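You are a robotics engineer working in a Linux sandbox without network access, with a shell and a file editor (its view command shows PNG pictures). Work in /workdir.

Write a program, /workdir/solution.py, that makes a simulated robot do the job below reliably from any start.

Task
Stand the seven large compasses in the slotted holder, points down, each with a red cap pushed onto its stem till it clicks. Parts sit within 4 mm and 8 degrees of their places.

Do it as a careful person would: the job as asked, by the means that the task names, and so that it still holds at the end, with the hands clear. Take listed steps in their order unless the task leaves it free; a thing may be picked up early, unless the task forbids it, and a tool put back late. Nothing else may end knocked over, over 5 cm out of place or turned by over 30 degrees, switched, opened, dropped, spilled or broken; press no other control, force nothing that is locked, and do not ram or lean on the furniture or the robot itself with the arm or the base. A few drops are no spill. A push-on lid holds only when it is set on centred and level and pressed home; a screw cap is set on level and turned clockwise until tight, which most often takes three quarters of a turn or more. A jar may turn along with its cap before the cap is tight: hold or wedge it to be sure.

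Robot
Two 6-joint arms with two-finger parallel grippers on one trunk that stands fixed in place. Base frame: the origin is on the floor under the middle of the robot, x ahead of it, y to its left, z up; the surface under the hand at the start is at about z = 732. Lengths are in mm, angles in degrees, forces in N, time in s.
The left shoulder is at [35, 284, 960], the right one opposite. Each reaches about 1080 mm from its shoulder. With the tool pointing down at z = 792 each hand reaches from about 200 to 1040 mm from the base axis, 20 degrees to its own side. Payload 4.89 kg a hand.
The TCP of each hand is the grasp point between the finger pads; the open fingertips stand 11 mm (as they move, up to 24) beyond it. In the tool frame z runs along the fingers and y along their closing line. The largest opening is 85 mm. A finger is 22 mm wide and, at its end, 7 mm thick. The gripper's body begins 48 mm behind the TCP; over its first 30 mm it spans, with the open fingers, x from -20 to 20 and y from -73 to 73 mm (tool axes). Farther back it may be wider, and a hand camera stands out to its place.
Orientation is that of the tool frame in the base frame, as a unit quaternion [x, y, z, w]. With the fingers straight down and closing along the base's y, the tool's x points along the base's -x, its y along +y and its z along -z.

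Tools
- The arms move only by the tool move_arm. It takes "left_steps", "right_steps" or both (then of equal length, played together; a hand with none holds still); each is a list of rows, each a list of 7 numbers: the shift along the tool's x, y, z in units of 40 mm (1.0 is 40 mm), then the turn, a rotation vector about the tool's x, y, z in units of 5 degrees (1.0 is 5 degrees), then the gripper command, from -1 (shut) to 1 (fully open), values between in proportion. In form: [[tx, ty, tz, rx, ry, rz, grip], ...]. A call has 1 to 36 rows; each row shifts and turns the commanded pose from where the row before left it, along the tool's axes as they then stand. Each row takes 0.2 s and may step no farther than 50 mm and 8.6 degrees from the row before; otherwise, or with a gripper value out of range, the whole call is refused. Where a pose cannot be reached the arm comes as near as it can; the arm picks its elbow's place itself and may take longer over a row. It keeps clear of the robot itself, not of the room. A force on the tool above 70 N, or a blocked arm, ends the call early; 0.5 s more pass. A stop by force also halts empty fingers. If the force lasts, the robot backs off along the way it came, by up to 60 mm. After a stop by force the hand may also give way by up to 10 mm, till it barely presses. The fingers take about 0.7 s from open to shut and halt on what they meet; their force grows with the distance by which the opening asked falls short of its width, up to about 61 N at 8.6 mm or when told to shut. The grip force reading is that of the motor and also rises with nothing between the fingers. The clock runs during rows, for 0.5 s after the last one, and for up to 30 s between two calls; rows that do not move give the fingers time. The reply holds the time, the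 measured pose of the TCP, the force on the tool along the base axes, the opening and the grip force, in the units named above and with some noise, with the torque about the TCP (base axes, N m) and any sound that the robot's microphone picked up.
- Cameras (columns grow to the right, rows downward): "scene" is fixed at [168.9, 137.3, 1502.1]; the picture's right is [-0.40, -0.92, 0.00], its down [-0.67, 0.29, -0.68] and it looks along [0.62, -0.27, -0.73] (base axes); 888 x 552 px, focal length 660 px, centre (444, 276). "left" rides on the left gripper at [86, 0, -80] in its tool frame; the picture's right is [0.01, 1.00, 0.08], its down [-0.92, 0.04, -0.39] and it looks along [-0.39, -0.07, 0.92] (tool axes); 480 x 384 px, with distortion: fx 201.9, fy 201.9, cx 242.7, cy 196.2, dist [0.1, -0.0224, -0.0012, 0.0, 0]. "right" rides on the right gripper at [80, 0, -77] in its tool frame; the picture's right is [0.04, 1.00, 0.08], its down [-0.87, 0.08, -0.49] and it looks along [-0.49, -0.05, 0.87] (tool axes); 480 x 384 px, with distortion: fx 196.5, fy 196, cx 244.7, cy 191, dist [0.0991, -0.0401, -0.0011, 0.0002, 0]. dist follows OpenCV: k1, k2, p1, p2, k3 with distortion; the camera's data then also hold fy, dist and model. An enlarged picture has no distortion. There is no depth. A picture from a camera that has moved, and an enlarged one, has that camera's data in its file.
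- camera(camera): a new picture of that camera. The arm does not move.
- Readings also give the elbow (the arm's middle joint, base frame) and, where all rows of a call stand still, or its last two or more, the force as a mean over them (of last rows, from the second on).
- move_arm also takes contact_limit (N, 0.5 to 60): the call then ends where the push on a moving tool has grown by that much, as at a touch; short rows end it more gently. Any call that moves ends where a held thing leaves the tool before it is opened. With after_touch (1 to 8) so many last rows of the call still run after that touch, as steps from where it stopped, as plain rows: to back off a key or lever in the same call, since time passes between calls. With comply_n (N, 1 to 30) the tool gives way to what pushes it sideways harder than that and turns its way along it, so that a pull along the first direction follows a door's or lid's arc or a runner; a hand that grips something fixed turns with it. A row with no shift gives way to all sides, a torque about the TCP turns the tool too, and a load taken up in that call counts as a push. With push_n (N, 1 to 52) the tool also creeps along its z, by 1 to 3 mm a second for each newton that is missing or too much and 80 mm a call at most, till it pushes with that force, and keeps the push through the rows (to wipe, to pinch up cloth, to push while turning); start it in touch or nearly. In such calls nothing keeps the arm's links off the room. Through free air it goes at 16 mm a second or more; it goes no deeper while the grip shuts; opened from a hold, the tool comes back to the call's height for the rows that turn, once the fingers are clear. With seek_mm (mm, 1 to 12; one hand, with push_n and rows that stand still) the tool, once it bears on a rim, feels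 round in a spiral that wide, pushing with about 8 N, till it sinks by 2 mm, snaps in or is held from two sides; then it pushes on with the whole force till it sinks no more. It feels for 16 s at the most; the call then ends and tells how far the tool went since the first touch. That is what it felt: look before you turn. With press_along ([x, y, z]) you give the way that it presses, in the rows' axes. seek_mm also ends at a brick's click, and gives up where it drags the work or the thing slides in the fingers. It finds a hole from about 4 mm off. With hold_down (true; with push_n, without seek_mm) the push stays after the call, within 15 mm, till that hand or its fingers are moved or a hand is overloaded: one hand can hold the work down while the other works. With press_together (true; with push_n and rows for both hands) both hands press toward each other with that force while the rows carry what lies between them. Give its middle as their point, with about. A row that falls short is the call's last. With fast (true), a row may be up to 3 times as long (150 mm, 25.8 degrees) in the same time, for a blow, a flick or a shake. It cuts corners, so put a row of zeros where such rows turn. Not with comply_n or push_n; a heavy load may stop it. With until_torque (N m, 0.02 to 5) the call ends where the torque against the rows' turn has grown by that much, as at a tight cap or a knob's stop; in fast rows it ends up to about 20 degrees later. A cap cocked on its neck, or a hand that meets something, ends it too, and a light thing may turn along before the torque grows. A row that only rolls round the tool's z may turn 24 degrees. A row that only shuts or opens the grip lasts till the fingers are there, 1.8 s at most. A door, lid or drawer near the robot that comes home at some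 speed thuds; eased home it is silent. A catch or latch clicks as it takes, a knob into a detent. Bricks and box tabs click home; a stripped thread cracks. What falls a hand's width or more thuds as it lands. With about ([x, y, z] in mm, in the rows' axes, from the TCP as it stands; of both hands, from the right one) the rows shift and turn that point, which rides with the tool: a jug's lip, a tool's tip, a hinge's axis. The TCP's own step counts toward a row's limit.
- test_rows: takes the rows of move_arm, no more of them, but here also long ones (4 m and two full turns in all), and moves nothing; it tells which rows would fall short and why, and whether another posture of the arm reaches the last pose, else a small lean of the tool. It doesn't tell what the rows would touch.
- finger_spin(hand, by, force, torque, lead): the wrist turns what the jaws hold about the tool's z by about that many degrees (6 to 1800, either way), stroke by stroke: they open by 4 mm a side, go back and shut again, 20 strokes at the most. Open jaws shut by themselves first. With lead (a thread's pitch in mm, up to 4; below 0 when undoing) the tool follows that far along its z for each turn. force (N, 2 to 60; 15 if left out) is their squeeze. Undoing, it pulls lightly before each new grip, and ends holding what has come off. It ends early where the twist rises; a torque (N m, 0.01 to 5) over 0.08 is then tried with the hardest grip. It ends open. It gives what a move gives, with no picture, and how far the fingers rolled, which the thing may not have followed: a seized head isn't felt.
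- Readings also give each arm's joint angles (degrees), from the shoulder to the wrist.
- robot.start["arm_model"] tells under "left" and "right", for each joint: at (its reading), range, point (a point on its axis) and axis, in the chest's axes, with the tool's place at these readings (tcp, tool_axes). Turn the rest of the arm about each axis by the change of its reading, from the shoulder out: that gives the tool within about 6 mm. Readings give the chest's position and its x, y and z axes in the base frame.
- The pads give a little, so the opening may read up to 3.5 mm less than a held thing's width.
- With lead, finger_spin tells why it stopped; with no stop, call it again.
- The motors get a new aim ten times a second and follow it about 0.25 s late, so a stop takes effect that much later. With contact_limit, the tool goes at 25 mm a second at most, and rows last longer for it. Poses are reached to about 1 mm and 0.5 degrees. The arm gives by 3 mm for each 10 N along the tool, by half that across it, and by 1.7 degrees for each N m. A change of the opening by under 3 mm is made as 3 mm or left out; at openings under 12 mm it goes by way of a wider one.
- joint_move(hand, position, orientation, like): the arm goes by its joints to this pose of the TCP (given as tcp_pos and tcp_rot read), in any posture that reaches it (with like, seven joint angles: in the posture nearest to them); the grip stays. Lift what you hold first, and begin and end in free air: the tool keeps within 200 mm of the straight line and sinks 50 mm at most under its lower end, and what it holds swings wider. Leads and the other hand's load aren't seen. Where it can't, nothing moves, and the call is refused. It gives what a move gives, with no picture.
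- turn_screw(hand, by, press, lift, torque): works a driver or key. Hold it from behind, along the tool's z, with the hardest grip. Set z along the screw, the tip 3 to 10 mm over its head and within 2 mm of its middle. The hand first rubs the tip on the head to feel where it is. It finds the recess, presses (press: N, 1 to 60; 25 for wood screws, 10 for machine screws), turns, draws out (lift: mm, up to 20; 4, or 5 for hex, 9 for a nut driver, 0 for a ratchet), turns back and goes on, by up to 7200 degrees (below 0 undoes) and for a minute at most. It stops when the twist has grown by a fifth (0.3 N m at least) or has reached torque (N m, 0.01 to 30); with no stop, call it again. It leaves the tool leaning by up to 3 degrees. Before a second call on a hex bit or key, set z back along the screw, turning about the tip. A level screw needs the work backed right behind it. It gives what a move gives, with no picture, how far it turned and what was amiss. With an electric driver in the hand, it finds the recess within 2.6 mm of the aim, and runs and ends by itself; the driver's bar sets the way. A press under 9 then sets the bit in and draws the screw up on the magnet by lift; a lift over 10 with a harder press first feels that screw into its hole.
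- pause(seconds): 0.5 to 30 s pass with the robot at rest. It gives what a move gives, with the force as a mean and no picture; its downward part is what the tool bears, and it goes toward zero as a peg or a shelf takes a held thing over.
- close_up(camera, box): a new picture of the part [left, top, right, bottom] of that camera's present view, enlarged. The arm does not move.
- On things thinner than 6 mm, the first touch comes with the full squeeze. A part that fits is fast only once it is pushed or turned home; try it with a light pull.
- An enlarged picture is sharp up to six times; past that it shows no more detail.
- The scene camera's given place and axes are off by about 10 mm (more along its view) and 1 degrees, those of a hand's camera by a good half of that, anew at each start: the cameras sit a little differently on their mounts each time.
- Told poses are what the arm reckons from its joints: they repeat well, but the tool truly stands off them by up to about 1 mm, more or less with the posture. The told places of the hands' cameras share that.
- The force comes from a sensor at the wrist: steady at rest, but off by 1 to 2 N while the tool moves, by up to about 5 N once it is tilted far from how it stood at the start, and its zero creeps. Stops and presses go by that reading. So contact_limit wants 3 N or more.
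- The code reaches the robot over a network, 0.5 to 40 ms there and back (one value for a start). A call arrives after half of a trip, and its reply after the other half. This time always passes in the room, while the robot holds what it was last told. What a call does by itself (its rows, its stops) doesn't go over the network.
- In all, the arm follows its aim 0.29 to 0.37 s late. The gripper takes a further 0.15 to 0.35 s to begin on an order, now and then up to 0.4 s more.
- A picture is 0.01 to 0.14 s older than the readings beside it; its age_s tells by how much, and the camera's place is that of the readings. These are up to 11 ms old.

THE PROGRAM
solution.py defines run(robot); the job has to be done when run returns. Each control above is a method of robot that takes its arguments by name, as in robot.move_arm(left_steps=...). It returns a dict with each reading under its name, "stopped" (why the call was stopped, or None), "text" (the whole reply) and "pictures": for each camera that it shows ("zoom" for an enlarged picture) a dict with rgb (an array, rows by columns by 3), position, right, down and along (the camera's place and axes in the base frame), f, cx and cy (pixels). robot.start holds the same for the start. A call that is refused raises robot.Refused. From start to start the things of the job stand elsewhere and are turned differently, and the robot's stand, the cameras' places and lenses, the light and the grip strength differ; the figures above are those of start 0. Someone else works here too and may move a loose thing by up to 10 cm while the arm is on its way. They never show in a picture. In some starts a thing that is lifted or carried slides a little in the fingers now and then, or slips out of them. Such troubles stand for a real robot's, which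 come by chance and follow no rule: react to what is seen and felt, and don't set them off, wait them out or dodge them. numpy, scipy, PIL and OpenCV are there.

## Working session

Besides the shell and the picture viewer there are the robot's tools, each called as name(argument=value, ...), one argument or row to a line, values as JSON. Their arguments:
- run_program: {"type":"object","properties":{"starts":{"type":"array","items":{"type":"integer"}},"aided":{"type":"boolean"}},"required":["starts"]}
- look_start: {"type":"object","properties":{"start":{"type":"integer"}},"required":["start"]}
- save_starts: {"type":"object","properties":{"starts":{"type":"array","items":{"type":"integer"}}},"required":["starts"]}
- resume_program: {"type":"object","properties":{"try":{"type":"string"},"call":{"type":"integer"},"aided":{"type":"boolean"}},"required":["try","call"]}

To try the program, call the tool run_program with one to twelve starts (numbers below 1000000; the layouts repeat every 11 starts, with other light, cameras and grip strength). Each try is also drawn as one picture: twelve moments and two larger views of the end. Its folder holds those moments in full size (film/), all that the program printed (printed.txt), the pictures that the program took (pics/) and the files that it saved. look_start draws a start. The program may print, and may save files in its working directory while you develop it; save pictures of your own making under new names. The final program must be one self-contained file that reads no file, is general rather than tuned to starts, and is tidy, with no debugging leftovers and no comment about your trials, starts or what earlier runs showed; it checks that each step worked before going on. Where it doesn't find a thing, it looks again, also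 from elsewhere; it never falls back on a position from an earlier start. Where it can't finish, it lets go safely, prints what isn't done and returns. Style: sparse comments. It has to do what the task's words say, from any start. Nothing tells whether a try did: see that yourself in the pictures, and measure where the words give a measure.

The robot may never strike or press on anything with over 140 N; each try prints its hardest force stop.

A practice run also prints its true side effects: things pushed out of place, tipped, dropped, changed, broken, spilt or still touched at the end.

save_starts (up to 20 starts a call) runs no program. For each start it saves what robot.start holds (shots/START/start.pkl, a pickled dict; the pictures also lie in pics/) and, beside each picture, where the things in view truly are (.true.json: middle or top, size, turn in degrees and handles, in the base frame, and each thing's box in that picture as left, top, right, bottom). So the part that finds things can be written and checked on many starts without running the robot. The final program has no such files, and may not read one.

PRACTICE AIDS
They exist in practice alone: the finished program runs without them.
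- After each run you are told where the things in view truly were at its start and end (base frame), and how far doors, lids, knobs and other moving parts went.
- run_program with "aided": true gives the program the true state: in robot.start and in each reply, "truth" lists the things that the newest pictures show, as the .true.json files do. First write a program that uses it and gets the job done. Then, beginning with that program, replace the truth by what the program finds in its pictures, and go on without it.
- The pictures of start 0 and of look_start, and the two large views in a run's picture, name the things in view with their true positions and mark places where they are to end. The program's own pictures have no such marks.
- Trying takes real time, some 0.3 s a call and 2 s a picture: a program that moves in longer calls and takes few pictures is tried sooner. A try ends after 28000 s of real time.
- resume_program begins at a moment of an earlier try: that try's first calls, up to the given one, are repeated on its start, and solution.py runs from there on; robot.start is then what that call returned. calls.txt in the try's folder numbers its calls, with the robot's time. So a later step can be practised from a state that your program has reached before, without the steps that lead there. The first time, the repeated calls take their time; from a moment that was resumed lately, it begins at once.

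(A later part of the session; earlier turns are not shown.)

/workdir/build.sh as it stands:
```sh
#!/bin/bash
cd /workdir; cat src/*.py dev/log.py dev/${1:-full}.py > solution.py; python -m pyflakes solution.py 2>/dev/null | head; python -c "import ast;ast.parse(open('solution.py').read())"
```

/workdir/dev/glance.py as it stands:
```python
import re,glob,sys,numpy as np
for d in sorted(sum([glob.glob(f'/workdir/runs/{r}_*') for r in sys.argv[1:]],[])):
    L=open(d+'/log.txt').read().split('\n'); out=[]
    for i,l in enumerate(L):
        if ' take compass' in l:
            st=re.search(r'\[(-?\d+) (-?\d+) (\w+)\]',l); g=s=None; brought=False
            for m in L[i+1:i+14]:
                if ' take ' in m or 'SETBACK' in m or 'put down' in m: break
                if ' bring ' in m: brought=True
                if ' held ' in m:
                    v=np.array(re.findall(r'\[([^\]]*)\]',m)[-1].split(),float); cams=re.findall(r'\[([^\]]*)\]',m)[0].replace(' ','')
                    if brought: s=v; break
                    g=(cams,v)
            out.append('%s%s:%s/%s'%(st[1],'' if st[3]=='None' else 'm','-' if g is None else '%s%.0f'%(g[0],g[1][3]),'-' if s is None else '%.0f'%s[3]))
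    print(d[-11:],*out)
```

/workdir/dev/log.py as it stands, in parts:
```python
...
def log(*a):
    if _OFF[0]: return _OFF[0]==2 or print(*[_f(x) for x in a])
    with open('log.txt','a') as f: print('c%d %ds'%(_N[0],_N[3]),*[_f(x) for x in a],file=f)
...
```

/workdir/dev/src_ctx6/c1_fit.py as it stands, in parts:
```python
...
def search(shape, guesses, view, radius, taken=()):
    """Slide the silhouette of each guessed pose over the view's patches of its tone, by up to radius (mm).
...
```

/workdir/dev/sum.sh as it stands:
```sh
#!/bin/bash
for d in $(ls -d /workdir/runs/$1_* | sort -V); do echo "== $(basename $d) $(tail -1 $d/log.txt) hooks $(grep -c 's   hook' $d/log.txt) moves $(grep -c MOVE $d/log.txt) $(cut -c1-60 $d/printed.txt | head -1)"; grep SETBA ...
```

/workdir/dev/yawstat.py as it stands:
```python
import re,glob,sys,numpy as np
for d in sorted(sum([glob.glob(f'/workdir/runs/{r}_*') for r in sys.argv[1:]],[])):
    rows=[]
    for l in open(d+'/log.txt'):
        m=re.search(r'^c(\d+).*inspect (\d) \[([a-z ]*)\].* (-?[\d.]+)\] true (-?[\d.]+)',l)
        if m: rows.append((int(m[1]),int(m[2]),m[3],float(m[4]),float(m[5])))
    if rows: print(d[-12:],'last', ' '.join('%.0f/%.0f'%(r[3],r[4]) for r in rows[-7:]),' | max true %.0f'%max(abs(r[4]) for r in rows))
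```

```bash
cd /workdir && dev/sum.sh 032 8; echo; grep -B32 "does not go into" runs/032_start25/log.txt | grep -v settle | cut -c1-150; echo; grep -B9 "show clearly" runs/032_start22/log.txt | cut -c1-170; echo; grep -B4 "met something" runs/032_start31/log.txt | cut -c1-170
```

```text
== 032_start22 c699 1204s real 998 hooks 7 moves 0 Done: seven compasses stand in the holder, each with its cap
c245 415s  the place can't be reached with this hold [w bring]
c510 891s  the cap in the fingers does not show clearly [sight_cap find_held]
== 032_start23 c788 1232s real 1052 hooks 7 moves 1 Done: seven compasses stand in the holder, each with its cap
c157 237s  the place can't be reached with this hold [w bring]
c299 440s  the place can't be reached with this hold [w bring]
c412 600s  the place can't be reached with this hold [w bring]
== 032_start24 c740 1254s real 1053 hooks 9 moves 6 Done: seven compasses stand in the holder, each with its cap
== 032_start25 c772 1426s real 1238 hooks 7 moves 6 Done: seven compasses stand in the holder, each with its cap
c135 218s  the compass does not go into its slot [w stand]
== 032_start26 c717 1179s real 1036 hooks 7 moves 3 Done: seven compasses stand in the holder, each with its cap
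c185 274s  the place can't be reached with this hold [w bring]
== 032_start29 c140 230s real 293 hooks 0 moves 0  180), (30, -25, 0), (30, -25, 180), (30, -20, 0), (30, -20,
== 032_start30 c818 1242s real 1046 hooks 8 moves 1 Not done: 0 slots are empty, 0 caps are not clicked on and 1
c136 230s  the place can't be reached with this hold [w bring]
c671 1064s  a compass can't be reached to turn it square [run square_up]
c704 1109s  a compass can't be reached to turn it square [run square_up]
c731 1140s  a compass can't be reached to turn it square [run square_up]
c764 1185s  a compass can't be reached to turn it square [run square_up]
c791 1216s  a compass can't be reached to turn it square [run square_up]
== 032_start31 c682 1193s real 1001 hooks 7 moves 3 Done: seven compasses stand in the holder, each with its cap
c325 600s  the fingers met something [fit_one take]

c79 123s   off [0.59 0.37] [0.17 0.04 -0.60 0.13 -0.17 0.34]
c82 136s   down -0.25 [0.30 0.30 -1.10]
c86 139s   inspect 0 [r l] [0.90 0.61] [0.89 0.56] [0.77 0.79 0.15 -1.28 1.36 1.73] true 3.47
c86 139s     cap [0.11 0.00] [0.00 0.00] [-0.00 0.00 11.00 0.00 0.00 0.00] True False False
c86 139s PLAN [785 -252 758] right [28 9 None] 3.56 4.91 slot 2
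c93 152s take compass right [28 9 None] 15 depth 8.00 7.79 False [0.00 0.40 0.40] [-0.09 0.48 0.10]
c94 154s   width 4.90 [0.00 0.60 0.20]
c96 156s   held [r] [0.90] [0.97] [-0.25 -1.02 -0.97 5.76 -0.85 3.07]
c98 165s bring 14.31 14.31 117 40 [-233 26.39 60.75] [-0.16 -0.89 -0.43]
c100 165s   held [l r] [0.44 0.83] [0.92 0.97] [0.56 2.24 -0.87 -2.29 0.94 -5.37]
c100 165s   off [-2.48 -3.17] [-0.30 1.28 -2.12 -1.78 0.82 -2.89]
c103 166s   held [l r] [0.45 0.84] [0.85 0.84] [0.09 -0.31 -0.28 -0.09 -0.36 -2.54]
c103 166s   off [0.82 -2.11] [0.04 -0.70 0.71 -0.55 -0.31 -1.29]
c106 168s   held [l r] [0.45 0.84] [0.82 0.97] [0.12 0.04 0.02 -0.30 0.13 -8.31]
c106 168s   off [-1.64 0.19] [-0.46 0.16 -0.48 -0.00 0.47 -3.96]
c109 169s   held [l r] [0.48 0.85] [0.73 0.95] [-0.52 -0.16 0.20 -0.01 0.10 -6.03]
c109 169s   off [0.07 -0.29] [-0.22 -0.08 0.62 -0.08 -0.12 -3.25]
c111 172s   down 94.40 [1.00 0.50 -0.80]
c114 174s   held [l r] [0.50 0.85] [0.72 0.89] [0.17 0.31 -0.11 0.12 -0.17 0.79]
c114 174s   off [0.97 0.15] [0.55 0.08 -0.49 0.03 -0.17 0.48]
c117 182s   down 64.62 [1.00 0.00 -5.60]
c120 184s   held [l r] [0.50 0.85] [0.71 0.89] [0.50 -0.11 -0.08 -0.58 0.10 2.09]
c120 184s   off [0.03 -0.13] [0.52 0.70 1.17 -0.33 0.19 1.36]
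c123 195s   down 26.28 [0.40 1.10 -5.80]
c126 199s   held [l r] [0.52 0.86] [0.70 0.90] [-0.21 0.60 -0.16 -0.85 -0.53 2.38]
c126 199s   off [1.11 -0.87] [-0.99 0.27 1.12 -0.46 -0.82 1.49]
c128 205s   down 77.81 [1.40 0.30 -4.10]
c131 207s   held [l r] [0.52 0.85] [0.72 0.95] [0.51 -0.71 -0.32 0.39 0.11 2.21]
c131 207s   off [-0.89 0.31] [0.05 -0.82 1.28 0.45 0.37 1.10]
c134 215s   down 61.50 [-0.20 0.40 -5.20]
c135 218s SETBACK the compass does not go into its slot [run w work w fit_one w stand]

c494 847s     cap [0.90 0.93 0.93] [0.96 0.98 0.99] [-0.47 -0.70 -7.34 0.71 -1.04 -0.00] True True True
c494 847s PLAN [449 -102 736] left [38 0 None] 2.62 2.64 slot 5
c499 863s   settle cap [449 -102 736] [0.11 -0.99 -0.00] [0.99 0.96]
c501 867s take cap left [38 0 None] 20 depth 4.00 2.22 True [-1.00 0.30 2.20] [-0.02 -0.48 -0.04]
c502 869s   width 9.20 [-0.80 0.30 2.10]
c508 891s bring 5.64 5.64 78 11 [-318 85.50 -0.66] [0.19 -0.76 -0.62]
c510 891s   stem [r l] [0.76 0.80] [-0.68 -0.37 0.48] [[0.21 0.89 -0.40] [1.70 0.45 -0.05]]
c510 891s   held [r l] [0.55 0.76] [0.45 0.44] [1.71 2.26 -0.83 0.96 0.00 0.00]
c510 891s   held [r l] [0.55 0.76] [0.45 0.44] [1.71 2.26 -0.83 0.90 0.00 0.00]
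c510 891s SETBACK the cap in the fingers does not show clearly [run w work w fit_one w cap_on w sight_cap find_held]

c318 583s PLAN [829 33.18 738] right [38 0 None] 2.51 2.51 slot 0
c323 596s   settle cap [829 33.21 738] [-0.86 0.51 0.00] [0.88 0.80]
c323 596s   settle cap [830 32.97 735] [-0.85 0.52 -0.04] [0.99 0.98]
c325 600s take cap right [38 0 None] 20 depth 4.00 -1.07 True [1.10 -0.70 1.80] [0.90 -0.22 0.14]
c325 600s SETBACK the fingers met something [run w work w fit_one take]
```

```bash
cd /workdir && cat > dev/spin.py <<'E'
import re,glob,sys,numpy as np
rows=[]
for d in sorted(sum([glob.glob(f'/workdir/runs/{r}_*') for r in sys.argv[1:]],[])):
    L=open(d+'/log.txt').read().split('\n'); out=[]; sp=None
    for l in L:
        if ' take compass' in l: st=re.search(r'\[(-?\d+) (-?\d+) (\w+)\]',l); sp=None; comp=True
        elif ' take cap' in l: comp=False; sp=None
        elif ' bring ' in l and comp: sp=[]; downs=0
        elif ' held ' in l and sp is not None: sp.append(float(re.findall(r'\[([^\]]*)\]',l)[-1].split()[5])/2); cams=re.findall(r'\[([^\]]*)\]',l)[0].replace(' ','')
        elif '  down ' in l and sp is not None: downs+=1
        elif ' inspect ' in l and sp:
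            t=float(l.split()[-1]); rows.append((sp[0],sum(sp),t,downs,int(st[2]),'s' in cams)); out.append('%s%.0f,%.0f:%.0f%s'%('s'*('s' in cams),sp[0],sum(sp),t,'!'*(downs-1))); sp=None
        elif 'SETBACK' in l: sp=None
    print(d[-11:],*out)
r=np.array(rows)
for name,m in (('all',r[:,0]<99),('scene',r[:,5]==1),('noscene',r[:,5]==0)):
  x=r[m]; print(name,len(x),'true rms',np.sqrt(np.mean(x[:,2]**2)).round(2),'without correction',np.sqrt(np.mean((x[:,2]+x[:,1])**2)).round(2),'first only',np.sqrt(np.mean((x[:,2]+x[:,1]-x[:,0])**2)).round(2),'max w/o',np.abs(x[:,2]+x[:,1]).max(), 'retries',(x[:,3]>1).sum())
E
python dev/spin.py 030 031 032
```

```text
030_start13 s2,3:1 s-1,-1:-2 s-2,-2:1 s-0,-0:2 s-0,-1:-0 s-2,-2:1 -1,-1:1
030_start15 s4,5:5 s0,0:4 2,2:-2 s1,1:5 s0,0:2 s0,0:2 s0,0:1
030_start17 -1,-1:2 0,0:-3
030_start18 s2,2:4 s1,1:3 s-0,-0:-1 s-0,-0:-1 s-1,-1:-1 s-3,-4:-2
030_start19 s-0,-0:1 s-1,-2:-3 s0,1:2 s-1,-1:1 s0,0:-0 s-0,-1:-2!! 6,10:2!
030_start20 s1,1:-0 s-0,-0:-2 s-1,-1:2 s-3,-4:3 s1,1:-2 -3,-7:5! s0,0:-0
030_start21 1,1:-0 1,1:1 2,4:-0 2,3:-1 1,1:-1 s-4,-3:2 s0,-1:2
031_start14 s-1,-1:-0 s-1,-1:-0 s5,8:4 s7,12:1 s2,3:-0 s1,1:-0 s-1,-1:-1
031_start15 s4,6:5 s-0,0:4 -3,-5:-2! s-0,-1:2 s0,0:1 s0,0:1 s-0,-1:2
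031_start17 -1,-1:0 -0,-0:-4 -5,-7:-1 -4,-6:-1 -2,-2:-5 -2,-2:1 -1,-1:-1
031_start18 s-0,-0:-1 s4,6:3 s-0,-0:-0 s-1,-1:-1 s-0,-1:-1 s-3,-4:-2 s-0,-0:-1
031_start22 s-5,-7:-0 s1,1:2 s1,1:1 s1,1:1 s-0,-0:2 s-0,-0:-0 s1,1:1
031_start27 s-0,-1:1 s-4,-6:-4 s-1,-1:0 s-0,-0:0 s0,0:1 s-3,-3:-3 1,0:2
032_start22 s2,2:-5 s-0,-0:-0 s-2,-3:-1 s-1,-1:-0 s-1,-1:-0 s-5,-6:-1 s0,-1:-0
032_start23 s-0,-0:-1 s-2,-2:2 s-1,-1:2 s-5,-9:1 s-1,-1:1 0,0:1 s-2,-1:1
032_start24 s0,1:-0 s-2,-3:-1 s1,1:2 s-0,-0:1 s0,0:-0 s-0,0:-0 -2,-3:4
032_start25 1,1:3 -3,-6:4 -3,-4:-1 -1,-1:1 -1,-1:1 0,0:1 4,6:4
032_start26 s-0,-1:-2 s-0,-1:-2 s3,4:1 s2,3:-1 s-0,-0:-2 s-1,-1:-1 s-1,-1:-2
032_start29 s1,4:7!!!
032_start30 s0,0:0 s5,7:4 s-0,0:-1 s-4,-6:-4 s0,0:0 s0,1:0 s-3,-3:3
032_start31 2,3:-0 1,2:-5 s-1,-2:3 s-2,-5:1 0,0:2 -0,0:2 -2,-3:-0
all 135 true rms 2.17 without correction 4.13 first only 2.68 max w/o 12.629999999999999 retries 5
scene 101 true rms 2.06 without correction 4.14 first only 2.69 max w/o 12.629999999999999 retries 2
noscene 34 true rms 2.46 without correction 4.07 first only 2.66 max w/o 11.770000000000001 retries 3
```

```bash
cd /workdir && ls runs/032_start22/k051*.jpg; cp runs/032_start22/k0510.jpg /tmp/a.jpg
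```

```text
runs/032_start22/k0510.jpg
```

View /tmp/a.jpg

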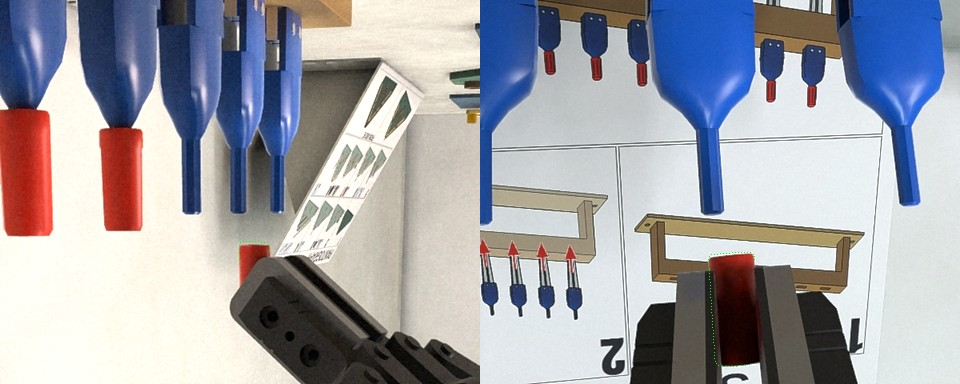

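```bash
cd /workdir && ./build.sh
```

```text
(no output)
```

run_program(
  starts=[29,30,36,1001,5006,20002,123458,777779],
  aided=true,
)

```text
start 29: the program ran to its end; ended at 236 s after 137 calls; force stops 0; side effects: none; picture: runs/033_start29/film.png
truly, at the start (base frame, mm): large compass middle [1048.0, -234.0, 752.0], turned 155.0 degrees; large compass middle [1012.0, -212.0, 752.0], turned -22.0 degrees; large compass middle [971.0, -190.0, 752.0], turned 160.0 degrees; large compass middle [929.0, -181.0, 752.0], turned 159.0 degrees; large compass middle [886.0, -178.0, 752.0], turned -15.0 degrees; large compass middle [855.0, -147.0, 752.0], turned 147.0 degrees; large compass middle [809.0, -148.0, 752.0], turned 148.0 degrees; red cap middle [676.0, -248.0, 743.0], turned 170.0 degrees; red cap middle [445.0, -132.0, 737.0], turned -71.0 degrees; red cap middle [618.0, -118.0, 737.0], turned -13.0 degrees; red cap middle [612.0, -162.0, 737.0], turned 20.0 degrees; red cap middle [717.0, -191.0, 737.0], turned 120.0 degrees; red cap middle [712.0, -58.0, 737.0], turned 20.0 degrees; red cap middle [538.0, -290.0, 743.0], turned 155.0 degrees; peg board middle [599.0, -245.0, 738.0], turned -155.0 degrees
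truly, at the end (base frame, mm): large compass middle [1048.0, -234.0, 752.0], turned 155.0 degrees; large compass middle [1012.0, -212.0, 752.0], turned -22.0 degrees; large compass middle [971.0, -190.0, 752.0], turned 160.0 degrees; large compass middle [929.0, -181.0, 752.0], turned 159.0 degrees; large compass middle [886.0, -178.0, 752.0], turned -15.0 degrees; large compass middle [855.0, -147.0, 752.0], turned 147.0 degrees; large compass middle [695.0, -363.0, 822.0], turned -177.0 degrees; red cap middle [676.0, -248.0, 743.0], turned 170.0 degrees; red cap middle [445.0, -132.0, 737.0], turned -71.0 degrees; red cap middle [618.0, -118.0, 737.0], turned -13.0 degrees; red cap middle [612.0, -162.0, 737.0], turned 20.0 degrees; red cap middle [717.0, -191.0, 737.0], turned 120.0 degrees; red cap middle [712.0, -58.0, 737.0], turned 20.0 degrees; red cap middle [538.0, -290.0, 743.0], turned 155.0 degrees; pencil leg middle [866.0, -122.0, 752.0], turned to 0.0 degrees (shut 0.0, open 60.0); pencil leg middle [897.0, -153.0, 752.0], turned to 0.0 degrees (shut 0.0, open 60.0)
truly, parts that move: pencil leg turns from 0 (shut) to 60 (open) degrees: 0 at the start, 0 to 0 on the way, 0 at the end; pencil leg turns from 0 (shut) to 60 (open) degrees: 0 at the start, 0 to 0 on the way, -0 at the end; pencil leg turns from 0 (shut) to 60 (open) degrees: 0 at the start, 0 to 0 on the way, 0 at the end; pencil leg turns from 0 (shut) to 60 (open) degrees: 0 at the start, 0 to 0 on the way, 0 at the end; pencil leg turns from 0 (shut) to 60 (open) degrees: 0 at the start, 0 to 0 on the way, 0 at the end; pencil leg turns from 0 (shut) to 60 (open) degrees: -0 at the start, -0 to -0 on the way, 0 at the end; pencil leg turns from 0 (shut) to 60 (open) degrees: 0 at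 the start, 0 to 0 on the way, 0 at the end
(state, memo)
    y = copier(x, memo)
    y[deepcopy(key, memo)] = deepcopy(value, memo)
                             ~~~~~~~~^^^^^^^^^^^^^
    y = copier(memo)
TypeError: Spy.__getattr__.<locals>.call() takes 0 positional arguments but 1 was given

start 30: the program ran to its end; ended at 936 s after 529 calls; force stops 0; side effects: none; picture: runs/033_start30/film.png
truly, at the start (base frame, mm): large compass middle [773.0, 225.0, 742.0], turned -96.0 degrees; large compass middle [743.0, 173.0, 742.0], turned 89.0 degrees; large compass middle [724.0, 141.0, 742.0], turned -97.0 degrees; large compass middle [737.0, 102.0, 742.0], turned -102.0 degrees; large compass middle [748.0, 47.0, 742.0], turned 87.0 degrees; large compass middle [726.0, -4.0, 742.0], turned -106.0 degrees; large compass middle [734.0, -52.0, 742.0], turned -99.0 degrees; red cap middle [903.0, -244.0, 726.0], turned 63.0 degrees; red cap middle [813.0, -245.0, 731.0], turned -143.0 degrees; red cap middle [869.0, -127.0, 726.0], turned 108.0 degrees; red cap middle [654.0, -293.0, 726.0], turned -102.0 degrees; red cap middle [701.0, -346.0, 726.0], turned 45.0 degrees; red cap middle [718.0, -87.0, 726.0], turned 172.0 degrees; red cap middle [795.0, -132.0, 731.0], turned 172.0 degrees; peg board middle [777.0, -209.0, 727.0], turned -106.0 degrees; pencil leg middle [707.0, -53.0, 742.0], turned to 0.0 degrees (shut 0.0, open 60.0)
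truly, at the end (base frame, mm): large compass middle [954.0, -34.0, 812.0], turned -92.0 degrees; large compass middle [957.0, 56.0, 812.0], turned 88.0 degrees; large compass middle [955.0, 11.0, 812.0], turned -93.0 degrees; large compass middle [952.0, -79.0, 812.0], turned -92.0 degrees; large compass middle [950.0, -124.0, 812.0], turned 88.0 degrees; large compass middle [949.0, -170.0, 812.0], turned -92.0 degrees; large compass middle [960.0, 101.0, 812.0], turned -92.0 degrees; red cap middle [954.0, -34.0, 882.0], turned -164.0 degrees; red cap middle [949.0, -170.0, 882.0], turned -136.0 degrees; red cap middle [960.0, 101.0, 882.0], turned -179.0 degrees; red cap middle [955.0, 11.0, 882.0], turned -161.0 degrees; red cap middle [952.0, -79.0, 882.0], turned -157.0 degrees; red cap middle [957.0, 56.0, 882.0], turned -160.0 degrees; red cap middle [950.0, -124.0, 882.0], turned -139.0 degrees; pencil leg middle [950.0, -120.0, 785.0], turned to 0.1 degrees (shut 0.0, open 60.0); pencil leg middle [948.0, -174.0, 785.0], turned to 0.0 degrees (shut 0.0, open 60.0)
truly, parts that move: pencil leg turns from 0 (shut) to 60 (open) degrees: 0 at the start, 0 to 0 on the way, 0 at the end; pencil leg turns from 0 (shut) to 60 (open) degrees: -0 at the start, -0 to -0 on the way, 0 at the end; pencil leg turns from 0 (shut) to 60 (open) degrees: 0 at the start, 0 to 0 on the way, 0 at the end; pencil leg turns from 0 (shut) to 60 (open) degrees: -0 at the start, -0 to -0 on the way, -0 at the end; pencil leg turns from 0 (shut) to 60 (open) degrees: 0 at the start, 0 to 0 on the way, 0 at the end; pencil leg turns from 0 (shut) to 60 (open) degrees: 0 at the start, 0 to 0 on the way, 0 at the end; pencil leg turns from 0 (shut) to 60 (open) degrees: 0 at the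 start, 0 to 0 on the way, 0 at the end; pencil leg turns from 0 (shut) to 60 (open) degrees: -0 at the start, -0 to -0 on the way, -0 at the end
(state, memo)
    y = copier(x, memo)
    y[deepcopy(key, memo)] = deepcopy(value, memo)
                             ~~~~~~~~^^^^^^^^^^^^^
    y = copier(memo)
TypeError: Spy.__getattr__.<locals>.call() takes 0 positional arguments but 1 was given

start 36: the program ran to its end; ended at 1023 s after 551 calls; force stops 0; side effects: none; picture: runs/033_start36/film.png
truly, at the start (base frame, mm): large compass middle [1068.0, -266.0, 759.0], turned 162.0 degrees; large compass middle [1014.0, -238.0, 758.0], turned -5.0 degrees; large compass middle [974.0, -253.0, 759.0], turned 172.0 degrees; large compass middle [936.0, -248.0, 759.0], turned 164.0 degrees; large compass middle [887.0, -227.0, 759.0], turned -7.0 degrees; large compass middle [836.0, -214.0, 758.0], turned 172.0 degrees; large compass middle [793.0, -217.0, 759.0], turned 168.0 degrees; red cap middle [698.0, -248.0, 744.0], turned 145.0 degrees; red cap middle [541.0, -365.0, 744.0], turned 1.0 degrees; red cap middle [617.0, -300.0, 750.0], turned -177.0 degrees; red cap middle [699.0, -144.0, 744.0], turned 105.0 degrees; red cap middle [866.0, -386.0, 744.0], turned 111.0 degrees; red cap middle [633.0, -125.0, 744.0], turned 43.0 degrees; red cap middle [560.0, -246.0, 750.0], turned 30.0 degrees; peg board middle [563.0, -273.0, 745.0], turned 172.0 degrees; pencil leg middle [794.0, -190.0, 758.0], turned to 0.0 degrees (shut 0.0, open 60.0)
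truly, at the end (base frame, mm): large compass middle [831.0, -426.0, 830.0], turned -177.0 degrees; large compass middle [877.0, -425.0, 830.0], turned 2.0 degrees; large compass middle [786.0, -428.0, 830.0], turned -178.0 degrees; large compass middle [742.0, -429.0, 830.0], turned -178.0 degrees; large compass middle [652.0, -432.0, 830.0], turned 6.0 degrees; large compass middle [697.0, -429.0, 830.0], turned -179.0 degrees; large compass middle [608.0, -434.0, 830.0], turned -176.0 degrees; red cap middle [698.0, -248.0, 744.0], turned 145.0 degrees; red cap middle [541.0, -365.0, 744.0], turned 1.0 degrees; red cap middle [652.0, -432.0, 900.0], turned 129.0 degrees; red cap middle [699.0, -144.0, 744.0], turned 105.0 degrees; red cap middle [866.0, -386.0, 744.0], turned 111.0 degrees; red cap middle [434.0, -366.0, 744.0], turned -60.0 degrees; red cap middle [697.0, -429.0, 900.0], turned 50.0 degrees; pencil leg middle [738.0, -429.0, 803.0], turned to 0.0 degrees (shut 0.0, open 60.0); pencil leg middle [782.0, -428.0, 803.0], turned to 0.0 degrees (shut 0.0, open 60.0)
truly, parts that move: pencil leg turns from 0 (shut) to 60 (open) degrees: 0 at the start, 0 to 0 on the way, 0 at the end; pencil leg turns from 0 (shut) to 60 (open) degrees: 0 at the start, 0 to 0 on the way, 0 at the end; pencil leg turns from 0 (shut) to 60 (open) degrees: 0 at the start, 0 to 0 on the way, 0 at the end; pencil leg turns from 0 (shut) to 60 (open) degrees: 0 at the start, 0 to 0 on the way, 0 at the end; pencil leg turns from 0 (shut) to 60 (open) degrees: 0 at the start, 0 to 0 on the way, 0 at the end; pencil leg turns from 0 (shut) to 60 (open) degrees: -0 at the start, -0 to -0 on the way, -0 at the end; pencil leg turns from 0 (shut) to 60 (open) degrees: -0 at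 the start, -0 to -0 on the way, -0 at the end; pencil leg turns from 0 (shut) to 60 (open) degrees: -0 at the start, -0 to -0 on the way, -0 at the end
(state, memo)
    y = copier(x, memo)
    y[deepcopy(key, memo)] = deepcopy(value, memo)
                             ~~~~~~~~^^^^^^^^^^^^^
    y = copier(memo)
TypeError: Spy.__getattr__.<locals>.call() takes 0 positional arguments but 1 was given

start 1001: the program ran to its end; ended at 933 s after 566 calls; force stops 0; side effects: none; picture: runs/033_start1001/film.png
truly, at the start (base frame, mm): large compass middle [988.0, -44.0, 750.0], turned 174.0 degrees; large compass middle [948.0, -63.0, 750.0], turned -7.0 degrees; large compass middle [888.0, -60.0, 750.0], turned -171.0 degrees; large compass middle [851.0, -52.0, 750.0], turned 178.0 degrees; large compass middle [818.0, -48.0, 750.0], turned -11.0 degrees; large compass middle [773.0, -36.0, 750.0], turned 173.0 degrees; large compass middle [726.0, -48.0, 750.0], turned 177.0 degrees; red cap middle [659.0, -26.0, 736.0], turned 152.0 degrees; red cap middle [776.0, -215.0, 736.0], turned 75.0 degrees; red cap middle [449.0, -103.0, 736.0], turned -83.0 degrees; red cap middle [575.0, -223.0, 736.0], turned 111.0 degrees; red cap middle [755.0, -254.0, 742.0], turned -48.0 degrees; red cap middle [513.0, -122.0, 742.0], turned 51.0 degrees; red cap middle [431.0, -282.0, 736.0], turned 93.0 degrees; leaflet middle [752.0, -470.0, 855.0], turned -174.0 degrees; pencil leg middle [723.0, -21.0, 750.0], turned to -0.0 degrees (shut 0.0, open 60.0)
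truly, at the end (base frame, mm): large compass middle [818.0, -280.0, 822.0], turned -179.0 degrees; large compass middle [683.0, -282.0, 822.0], turned 0.0 degrees; large compass middle [728.0, -281.0, 822.0], turned -179.0 degrees; large compass middle [639.0, -282.0, 822.0], turned -179.0 degrees; large compass middle [593.0, -284.0, 822.0], turned 0.0 degrees; large compass middle [774.0, -280.0, 822.0], turned -179.0 degrees; large compass middle [863.0, -279.0, 822.0], turned -179.0 degrees; red cap middle [683.0, -282.0, 893.0], turned 67.0 degrees; red cap middle [728.0, -281.0, 893.0], turned 84.0 degrees; red cap middle [818.0, -280.0, 893.0], turned 104.0 degrees; red cap middle [639.0, -282.0, 893.0], turned 70.0 degrees; red cap middle [774.0, -280.0, 893.0], turned 96.0 degrees; red cap middle [863.0, -279.0, 893.0], turned 71.0 degrees; red cap middle [593.0, -284.0, 893.0], turned 67.0 degrees; pencil leg middle [770.0, -280.0, 795.0], turned to 0.0 degrees (shut 0.0, open 60.0); pencil leg middle [723.0, -281.0, 795.0], turned to 0.0 degrees (shut 0.0, open 60.0)
truly, parts that move: pencil leg turns from 0 (shut) to 60 (open) degrees: -0 at the start, -0 to -0 on the way, 0 at the end; pencil leg turns from 0 (shut) to 60 (open) degrees: -0 at the start, -0 to -0 on the way, -0 at the end; pencil leg turns from 0 (shut) to 60 (open) degrees: 0 at the start, 0 to 0 on the way, 0 at the end; pencil leg turns from 0 (shut) to 60 (open) degrees: -0 at the start, -0 to -0 on the way, -0 at the end; pencil leg turns from 0 (shut) to 60 (open) degrees: 0 at the start, 0 to 0 on the way, 0 at the end; pencil leg turns from 0 (shut) to 60 (open) degrees: 0 at the start, 0 to 0 on the way, 0 at the end; pencil leg turns from 0 (shut) to 60 (open) degrees: -0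 at the start, -0 to -0 on the way, -0 at the end; pencil leg turns from 0 (shut) to 60 (open) degrees: 0 at the start, 0 to 0 on the way, 0 at the end
(state, memo)
    y = copier(x, memo)
    y[deepcopy(key, memo)] = deepcopy(value, memo)
                             ~~~~~~~~^^^^^^^^^^^^^
    y = copier(memo)
TypeError: Spy.__getattr__.<locals>.call() takes 0 positional arguments but 1 was given

start 5006: the program ran to its end; ended at 951 s after 522 calls; force stops 0; side effects: none; picture: runs/033_start5006/film.png
truly, at the start (base frame, mm): large compass middle [727.0, 326.0, 740.0], turned -79.0 degrees; large compass middle [740.0, 264.0, 740.0], turned 99.0 degrees; large compass middle [727.0, 225.0, 740.0], turned -85.0 degrees; large compass middle [727.0, 187.0, 740.0], turned -99.0 degrees; large compass middle [728.0, 148.0, 740.0], turned 77.0 degrees; large compass middle [695.0, 100.0, 740.0], turned -86.0 degrees; large compass middle [724.0, 58.0, 740.0], turned -98.0 degrees; red cap middle [665.0, -270.0, 725.0], turned 81.0 degrees; red cap middle [790.0, -314.0, 725.0], turned -69.0 degrees; red cap middle [669.0, -156.0, 725.0], turned -34.0 degrees; red cap middle [828.0, -76.0, 725.0], turned 54.0 degrees; red cap middle [773.0, -242.0, 731.0], turned 44.0 degrees; red cap middle [752.0, -17.0, 725.0], turned -117.0 degrees; red cap middle [690.0, -117.0, 731.0], turned 90.0 degrees; pencil leg middle [702.0, 317.0, 740.0], turned to 0.0 degrees (shut 0.0, open 60.0); pencil leg middle [713.0, 265.0, 740.0], turned to 0.0 degrees (shut 0.0, open 60.0)
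truly, at the end (base frame, mm): large compass middle [901.0, -9.0, 811.0], turned -91.0 degrees; large compass middle [904.0, 82.0, 811.0], turned 92.0 degrees; large compass middle [901.0, 37.0, 811.0], turned -92.0 degrees; large compass middle [895.0, -144.0, 811.0], turned -91.0 degrees; large compass middle [898.0, -53.0, 811.0], turned 89.0 degrees; large compass middle [905.0, 125.0, 811.0], turned -93.0 degrees; large compass middle [896.0, -98.0, 811.0], turned -92.0 degrees; red cap middle [901.0, -9.0, 881.0], turned -161.0 degrees; red cap middle [898.0, -53.0, 881.0], turned -162.0 degrees; red cap middle [896.0, -98.0, 881.0], turned 179.0 degrees; red cap middle [905.0, 125.0, 881.0], turned 175.0 degrees; red cap middle [904.0, 82.0, 881.0], turned -139.0 degrees; red cap middle [901.0, 37.0, 881.0], turned 154.0 degrees; red cap middle [895.0, -144.0, 881.0], turned -138.0 degrees; pencil leg middle [896.0, -102.0, 784.0], turned to 0.0 degrees (shut 0.0, open 60.0); pencil leg middle [899.0, -49.0, 784.0], turned to -0.0 degrees (shut 0.0, open 60.0)
truly, parts that move: pencil leg turns from 0 (shut) to 60 (open) degrees: 0 at the start, 0 to 0 on the way, 0 at the end; pencil leg turns from 0 (shut) to 60 (open) degrees: 0 at the start, 0 to 0 on the way, 0 at the end; pencil leg turns from 0 (shut) to 60 (open) degrees: 0 at the start, 0 to 0 on the way, 0 at the end; pencil leg turns from 0 (shut) to 60 (open) degrees: 0 at the start, 0 to 0 on the way, 0 at the end; pencil leg turns from 0 (shut) to 60 (open) degrees: 0 at the start, 0 to 0 on the way, 0 at the end; pencil leg turns from 0 (shut) to 60 (open) degrees: 0 at the start, 0 to 0 on the way, 0 at the end; pencil leg turns from 0 (shut) to 60 (open) degrees: 0 at the start, 0 to 0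 on the way, 0 at the end; pencil leg turns from 0 (shut) to 60 (open) degrees: 0 at the start, 0 to 0 on the way, -0 at the end
(state, memo)
    y = copier(x, memo)
    y[deepcopy(key, memo)] = deepcopy(value, memo)
                             ~~~~~~~~^^^^^^^^^^^^^
    y = copier(memo)
TypeError: Spy.__getattr__.<locals>.call() takes 0 positional arguments but 1 was given

start 20002: the program ran to its end; ended at 224 s after 134 calls; force stops 0; side effects: none; picture: runs/033_start20002/film.png
truly, at the start (base frame, mm): large compass middle [1023.0, -137.0, 756.0], turned -178.0 degrees; large compass middle [987.0, -117.0, 759.0], turned -2.0 degrees; large compass middle [951.0, -124.0, 759.0], turned 171.0 degrees; large compass middle [901.0, -115.0, 759.0], turned 179.0 degrees; large compass middle [851.0, -123.0, 759.0], turned 5.0 degrees; large compass middle [815.0, -114.0, 759.0], turned 180.0 degrees; large compass middle [768.0, -91.0, 759.0], turned -178.0 degrees; red cap middle [674.0, -37.0, 743.0], turned 9.0 degrees; red cap middle [613.0, -57.0, 743.0], turned -130.0 degrees; red cap middle [694.0, -91.0, 743.0], turned 1.0 degrees; red cap middle [527.0, -51.0, 743.0], turned 50.0 degrees; red cap middle [629.0, -257.0, 747.0], turned 122.0 degrees; red cap middle [533.0, -96.0, 743.0], turned 113.0 degrees; red cap middle [523.0, -344.0, 743.0], turned 127.0 degrees; leaflet middle [770.0, -456.0, 863.0], turned 179.0 degrees; pencil leg middle [763.0, -65.0, 759.0], turned to 0.0 degrees (shut 0.0, open 60.0)
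truly, at the end (base frame, mm): large compass middle [901.0, -115.0, 759.0], turned 179.0 degrees; large compass middle [312.0, -111.0, 744.0], turned 29.0 degrees; large compass middle [688.0, -293.0, 829.0], turned -176.0 degrees; large compass middle [768.0, -91.0, 759.0], turned -178.0 degrees; red cap middle [674.0, -37.0, 743.0], turned 9.0 degrees; red cap middle [613.0, -57.0, 743.0], turned -130.0 degrees; red cap middle [694.0, -91.0, 743.0], turned 1.0 degrees; red cap middle [527.0, -51.0, 743.0], turned 50.0 degrees; red cap middle [629.0, -257.0, 747.0], turned 122.0 degrees; red cap middle [533.0, -96.0, 743.0], turned 113.0 degrees; red cap middle [523.0, -344.0, 743.0], turned 127.0 degrees; pencil leg middle [763.0, -65.0, 759.0], turned to 0.0 degrees (shut 0.0, open 60.0); peg board middle [513.0, -153.0, 744.0], turned -178.0 degrees; pencil leg middle [684.0, -293.0, 802.0], turned to 0.0 degrees (shut 0.0, open 60.0); compass rest middle [901.0, -115.0, 748.0], turned 179.0 degrees; pencil leg middle [303.0, -85.0, 743.0], turned to 0.0 degrees (shut 0.0, open 60.0)
truly, parts that move: pencil leg turns from 0 (shut) to 60 (open) degrees: 0 at the start, 0 to 0 on the way, 0 at the end; pencil leg turns from 0 (shut) to 60 (open) degrees: 0 at the start, 0 to 0 on the way, 0 at the end; pencil leg turns from 0 (shut) to 60 (open) degrees: 0 at the start, 0 to 0 on the way, 0 at the end; pencil leg turns from 0 (shut) to 60 (open) degrees: 0 at the start, 0 to 0 on the way, 0 at the end; pencil leg turns from 0 (shut) to 60 (open) degrees: 0 at the start, 0 to 0 on the way, 0 at the end; pencil leg turns from 0 (shut) to 60 (open) degrees: 0 at the start, 0 to 0 on the way, 0 at the end; pencil leg turns from 0 (shut) to 60 (open) degrees: 0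 at the start, 0 to 0 on the way, 0 at the end; pencil leg turns from 0 (shut) to 60 (open) degrees: 0 at the start, 0 to 0 on the way, 0 at the end
(state, memo)
    y = copier(x, memo)
    y[deepcopy(key, memo)] = deepcopy(value, memo)
                             ~~~~~~~~^^^^^^^^^^^^^
    y = copier(memo)
TypeError: Spy.__getattr__.<locals>.call() takes 0 positional arguments but 1 was given

start 123458: the program ran to its end; ended at 299 s after 184 calls; force stops 0; side effects: none; picture: runs/033_start123458/film.png
truly, at the start (base frame, mm): large compass middle [1061.0, -200.0, 750.0], turned -176.0 degrees; large compass middle [1026.0, -202.0, 750.0], turned -6.0 degrees; large compass middle [981.0, -199.0, 750.0], turned 176.0 degrees; large compass middle [937.0, -202.0, 750.0], turned -176.0 degrees; large compass middle [900.0, -205.0, 750.0], turned -6.0 degrees; large compass middle [850.0, -188.0, 750.0], turned 176.0 degrees; large compass middle [807.0, -184.0, 750.0], turned 174.0 degrees; red cap middle [534.0, -180.0, 741.0], turned -180.0 degrees; red cap middle [529.0, -295.0, 735.0], turned -21.0 degrees; red cap middle [516.0, -234.0, 741.0], turned 126.0 degrees; red cap middle [515.0, -345.0, 735.0], turned 81.0 degrees; red cap middle [412.0, -154.0, 735.0], turned 49.0 degrees; red cap middle [435.0, -264.0, 735.0], turned 131.0 degrees; red cap middle [718.0, -265.0, 735.0], turned -97.0 degrees; leaflet middle [610.0, -542.0, 868.0], turned -173.0 degrees
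truly, at the end (base frame, mm): large compass middle [1061.0, -200.0, 750.0], turned -176.0 degrees; large compass middle [1026.0, -202.0, 750.0], turned -6.0 degrees; large compass middle [981.0, -199.0, 750.0], turned 176.0 degrees; large compass middle [927.0, 9.0, 735.0], turned 120.0 degrees; large compass middle [900.0, -205.0, 750.0], turned -6.0 degrees; large compass middle [648.0, -350.0, 821.0], turned 180.0 degrees; large compass middle [604.0, -350.0, 821.0], turned -180.0 degrees; red cap middle [534.0, -180.0, 741.0], turned -180.0 degrees; red cap middle [529.0, -295.0, 735.0], turned -21.0 degrees; red cap middle [516.0, -234.0, 741.0], turned 126.0 degrees; red cap middle [515.0, -345.0, 735.0], turned 81.0 degrees; red cap middle [412.0, -154.0, 735.0], turned 49.0 degrees; red cap middle [435.0, -264.0, 735.0], turned 131.0 degrees; red cap middle [718.0, -265.0, 735.0], turned -97.0 degrees; pencil leg middle [907.0, -179.0, 750.0], turned to 0.0 degrees (shut 0.0, open 60.0); pencil leg middle [644.0, -350.0, 794.0], turned to 0.0 degrees (shut 0.0, open 60.0)
truly, parts that move: pencil leg turns from 0 (shut) to 60 (open) degrees: -0 at the start, -0 to -0 on the way, 0 at the end; pencil leg turns from 0 (shut) to 60 (open) degrees: -0 at the start, -0 to -0 on the way, -0 at the end; pencil leg turns from 0 (shut) to 60 (open) degrees: -0 at the start, -0 to -0 on the way, 0 at the end; pencil leg turns from 0 (shut) to 60 (open) degrees: 0 at the start, 0 to 0 on the way, 0 at the end; pencil leg turns from 0 (shut) to 60 (open) degrees: -0 at the start, -0 to -0 on the way, -0 at the end; pencil leg turns from 0 (shut) to 60 (open) degrees: -0 at the start, -0 to -0 on the way, -0 at the end; pencil leg turns from 0 (shut) to 60 (open)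 degrees: -0 at the start, -0 to -0 on the way, -0 at the end; pencil leg turns from 0 (shut) to 60 (open) degrees: 0 at the start, 0 to 0 on the way, 0 at the end
(state, memo)
    y = copier(x, memo)
    y[deepcopy(key, memo)] = deepcopy(value, memo)
                             ~~~~~~~~^^^^^^^^^^^^^
    y = copier(memo)
TypeError: Spy.__getattr__.<locals>.call() takes 0 positional arguments but 1 was given

start 777779: the program ran to its end; ended at 821 s after 473 calls; force stops 0; side effects: none; picture: runs/033_start777779/film.png
truly, at the start (base frame, mm): large compass middle [1015.0, -57.0, 757.0], turned 175.0 degrees; large compass middle [984.0, -38.0, 757.0], turned -17.0 degrees; large compass middle [935.0, -41.0, 757.0], turned 164.0 degrees; large compass middle [899.0, -27.0, 757.0], turned 167.0 degrees; large compass middle [867.0, -9.0, 757.0], turned -20.0 degrees; large compass middle [827.0, 5.0, 757.0], turned 163.0 degrees; large compass middle [788.0, 17.0, 757.0], turned 161.0 degrees; red cap middle [617.0, -81.0, 741.0], turned -50.0 degrees; red cap middle [511.0, -251.0, 741.0], turned -8.0 degrees; red cap middle [703.0, -148.0, 741.0], turned 92.0 degrees; red cap middle [523.0, -20.0, 741.0], turned -27.0 degrees; red cap middle [699.0, -121.0, 741.0], turned 131.0 degrees; red cap middle [590.0, -132.0, 741.0], turned 97.0 degrees; red cap middle [650.0, -119.0, 741.0], turned -58.0 degrees; peg board middle [641.0, 39.0, 742.0], turned 21.0 degrees; pencil leg middle [793.0, 44.0, 757.0], turned to -0.0 degrees (shut 0.0, open 60.0)
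truly, at the end (base frame, mm): large compass middle [755.0, -192.0, 827.0], turned -174.0 degrees; large compass middle [889.0, -177.0, 827.0], turned 6.0 degrees; large compass middle [844.0, -183.0, 827.0], turned -174.0 degrees; large compass middle [799.0, -187.0, 827.0], turned -178.0 degrees; large compass middle [709.0, -197.0, 827.0], turned 0.0 degrees; large compass middle [665.0, -202.0, 827.0], turned -173.0 degrees; large compass middle [621.0, -206.0, 827.0], turned -173.0 degrees; red cap middle [709.0, -197.0, 897.0], turned 65.0 degrees; red cap middle [511.0, -251.0, 741.0], turned -8.0 degrees; red cap middle [703.0, -148.0, 741.0], turned 92.0 degrees; red cap middle [799.0, -187.0, 897.0], turned 65.0 degrees; red cap middle [621.0, -206.0, 898.0], turned 164.0 degrees; red cap middle [665.0, -202.0, 897.0], turned 76.0 degrees; red cap middle [650.0, -119.0, 741.0], turned -58.0 degrees; peg board middle [641.0, 39.0, 742.0], turned 21.0 degrees; pencil leg middle [661.0, -202.0, 800.0], turned to 0.0 degrees (shut 0.0, open 60.0)
truly, parts that move: pencil leg turns from 0 (shut) to 60 (open) degrees: -0 at the start, -0 to -0 on the way, 0 at the end; pencil leg turns from 0 (shut) to 60 (open) degrees: -0 at the start, -0 to -0 on the way, 0 at the end; pencil leg turns from 0 (shut) to 60 (open) degrees: -0 at the start, -0 to -0 on the way, 0 at the end; pencil leg turns from 0 (shut) to 60 (open) degrees: -0 at the start, -0 to -0 on the way, -0 at the end; pencil leg turns from 0 (shut) to 60 (open) degrees: -0 at the start, -0 to -0 on the way, 0 at the end; pencil leg turns from 0 (shut) to 60 (open) degrees: 0 at the start, 0 to 0 on the way, 0 at the end; pencil leg turns from 0 (shut) to 60 (open) degrees: 0 at the start, 0 to 0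 on the way, 0 at the end; pencil leg turns from 0 (shut) to 60 (open) degrees: 0 at the start, 0 to 0 on the way, 0 at the end
(state, memo)
    y = copier(x, memo)
    y[deepcopy(key, memo)] = deepcopy(value, memo)
                             ~~~~~~~~^^^^^^^^^^^^^
    y = copier(memo)
TypeError: Spy.__getattr__.<locals>.call() takes 0 positional arguments but 1 was given
```

```bash
cd /workdir && dev/sum.sh 033 8; python dev/yawstat.py 033; python dev/glance.py 033
```

```text
== 033_start29 c137 236s real 289 hooks 0 moves 0 (state, memo)
c126 213s  the fingers missed the compass [fit_one take]
== 033_start30 c529 936s real 845 hooks 7 moves 1 (state, memo)
== 033_start36 c551 1023s real 894 hooks 13 moves 4 (state, memo)
c532 977s  the cap does not go onto its stem [w cap_on]
== 033_start1001 c566 932s real 873 hooks 9 moves 1 (state, memo)
== 033_start5006 c522 950s real 863 hooks 7 moves 1 (state, memo)
== 033_start20002 c134 224s real 223 hooks 0 moves 0 (state, memo)
c115 179s  the place can't be reached with this hold [stand correct]
== 033_start123458 c184 299s real 286 hooks 0 moves 3 (state, memo)
c166 261s  the compass in the fingers does not show clearly [glance find_held]
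== 033_start777779 c473 821s real 744 hooks 3 moves 4 (state, memo)
c462 800s  the thing left the fingers [hook checked]
33_start1001 last -3/-1 -1/-0 -1/-0 0/-1 -0/-0 -0/-0 -2/-0  | max true 7
_start123458 last -1/-1 -4/-1  | max true 1
3_start20002 last 5/4  | max true 4
/033_start29 last 2/-1  | max true 1
/033_start30 last 1/0 2/0 5/0 2/0 6/-1 1/0 5/0  | max true 6
/033_start36 last 6/2 1/0 1/0 -1/1 1/0 -1/-1 5/4  | max true 4
33_start5006 last 0/1 3/-0 4/1 -1/1 12/-0 1/4 -3/-1  | max true 4
_start777779 last 3/-0 2/-0 2/-0 5/-0 -1/1 -5/-4 -4/-6  | max true 6
3_start1001 38:r2/-0 28:r3/0 38:r3/1 28:r3/-0 28:r3/-0 28:r4/-0 28:r5/-0
start123458 -6m:r3/- 38:r1/-0 -6m:r2/- 38:r1/-0 0m:s-4/-
_start20002 12:r3/-0 12:r2/-0
033_start29 20:r2/-0 20:-/-
033_start30 20:l2/0 20:l6/1 20:r8/0 20:r4/-0 12:l0/-1 12:l-0/-0 12:l4/-0
033_start36 28:r4/1 28:r7/2 20:r4/0 0m:r3/- 48:r-2/-0 0m:r2/- 48:r-2/0 20:r2/- 48:r-1/-0 0m:-/- 48:r-1/-0
3_start5006 28:l0/-1 20:l3/0 20:l2/-1 20:l2/1 12:l2/0 12:l2/0 12:l2/0
start777779 20:l4/-1 20:l3/-0 20:l3/-0 -6m:r3/- 0m:r7/- 38:l1/-0 28:l-0/-1 -12m:r2/- 28:l1/-0 0m:r7/- 28:l2/-0
```

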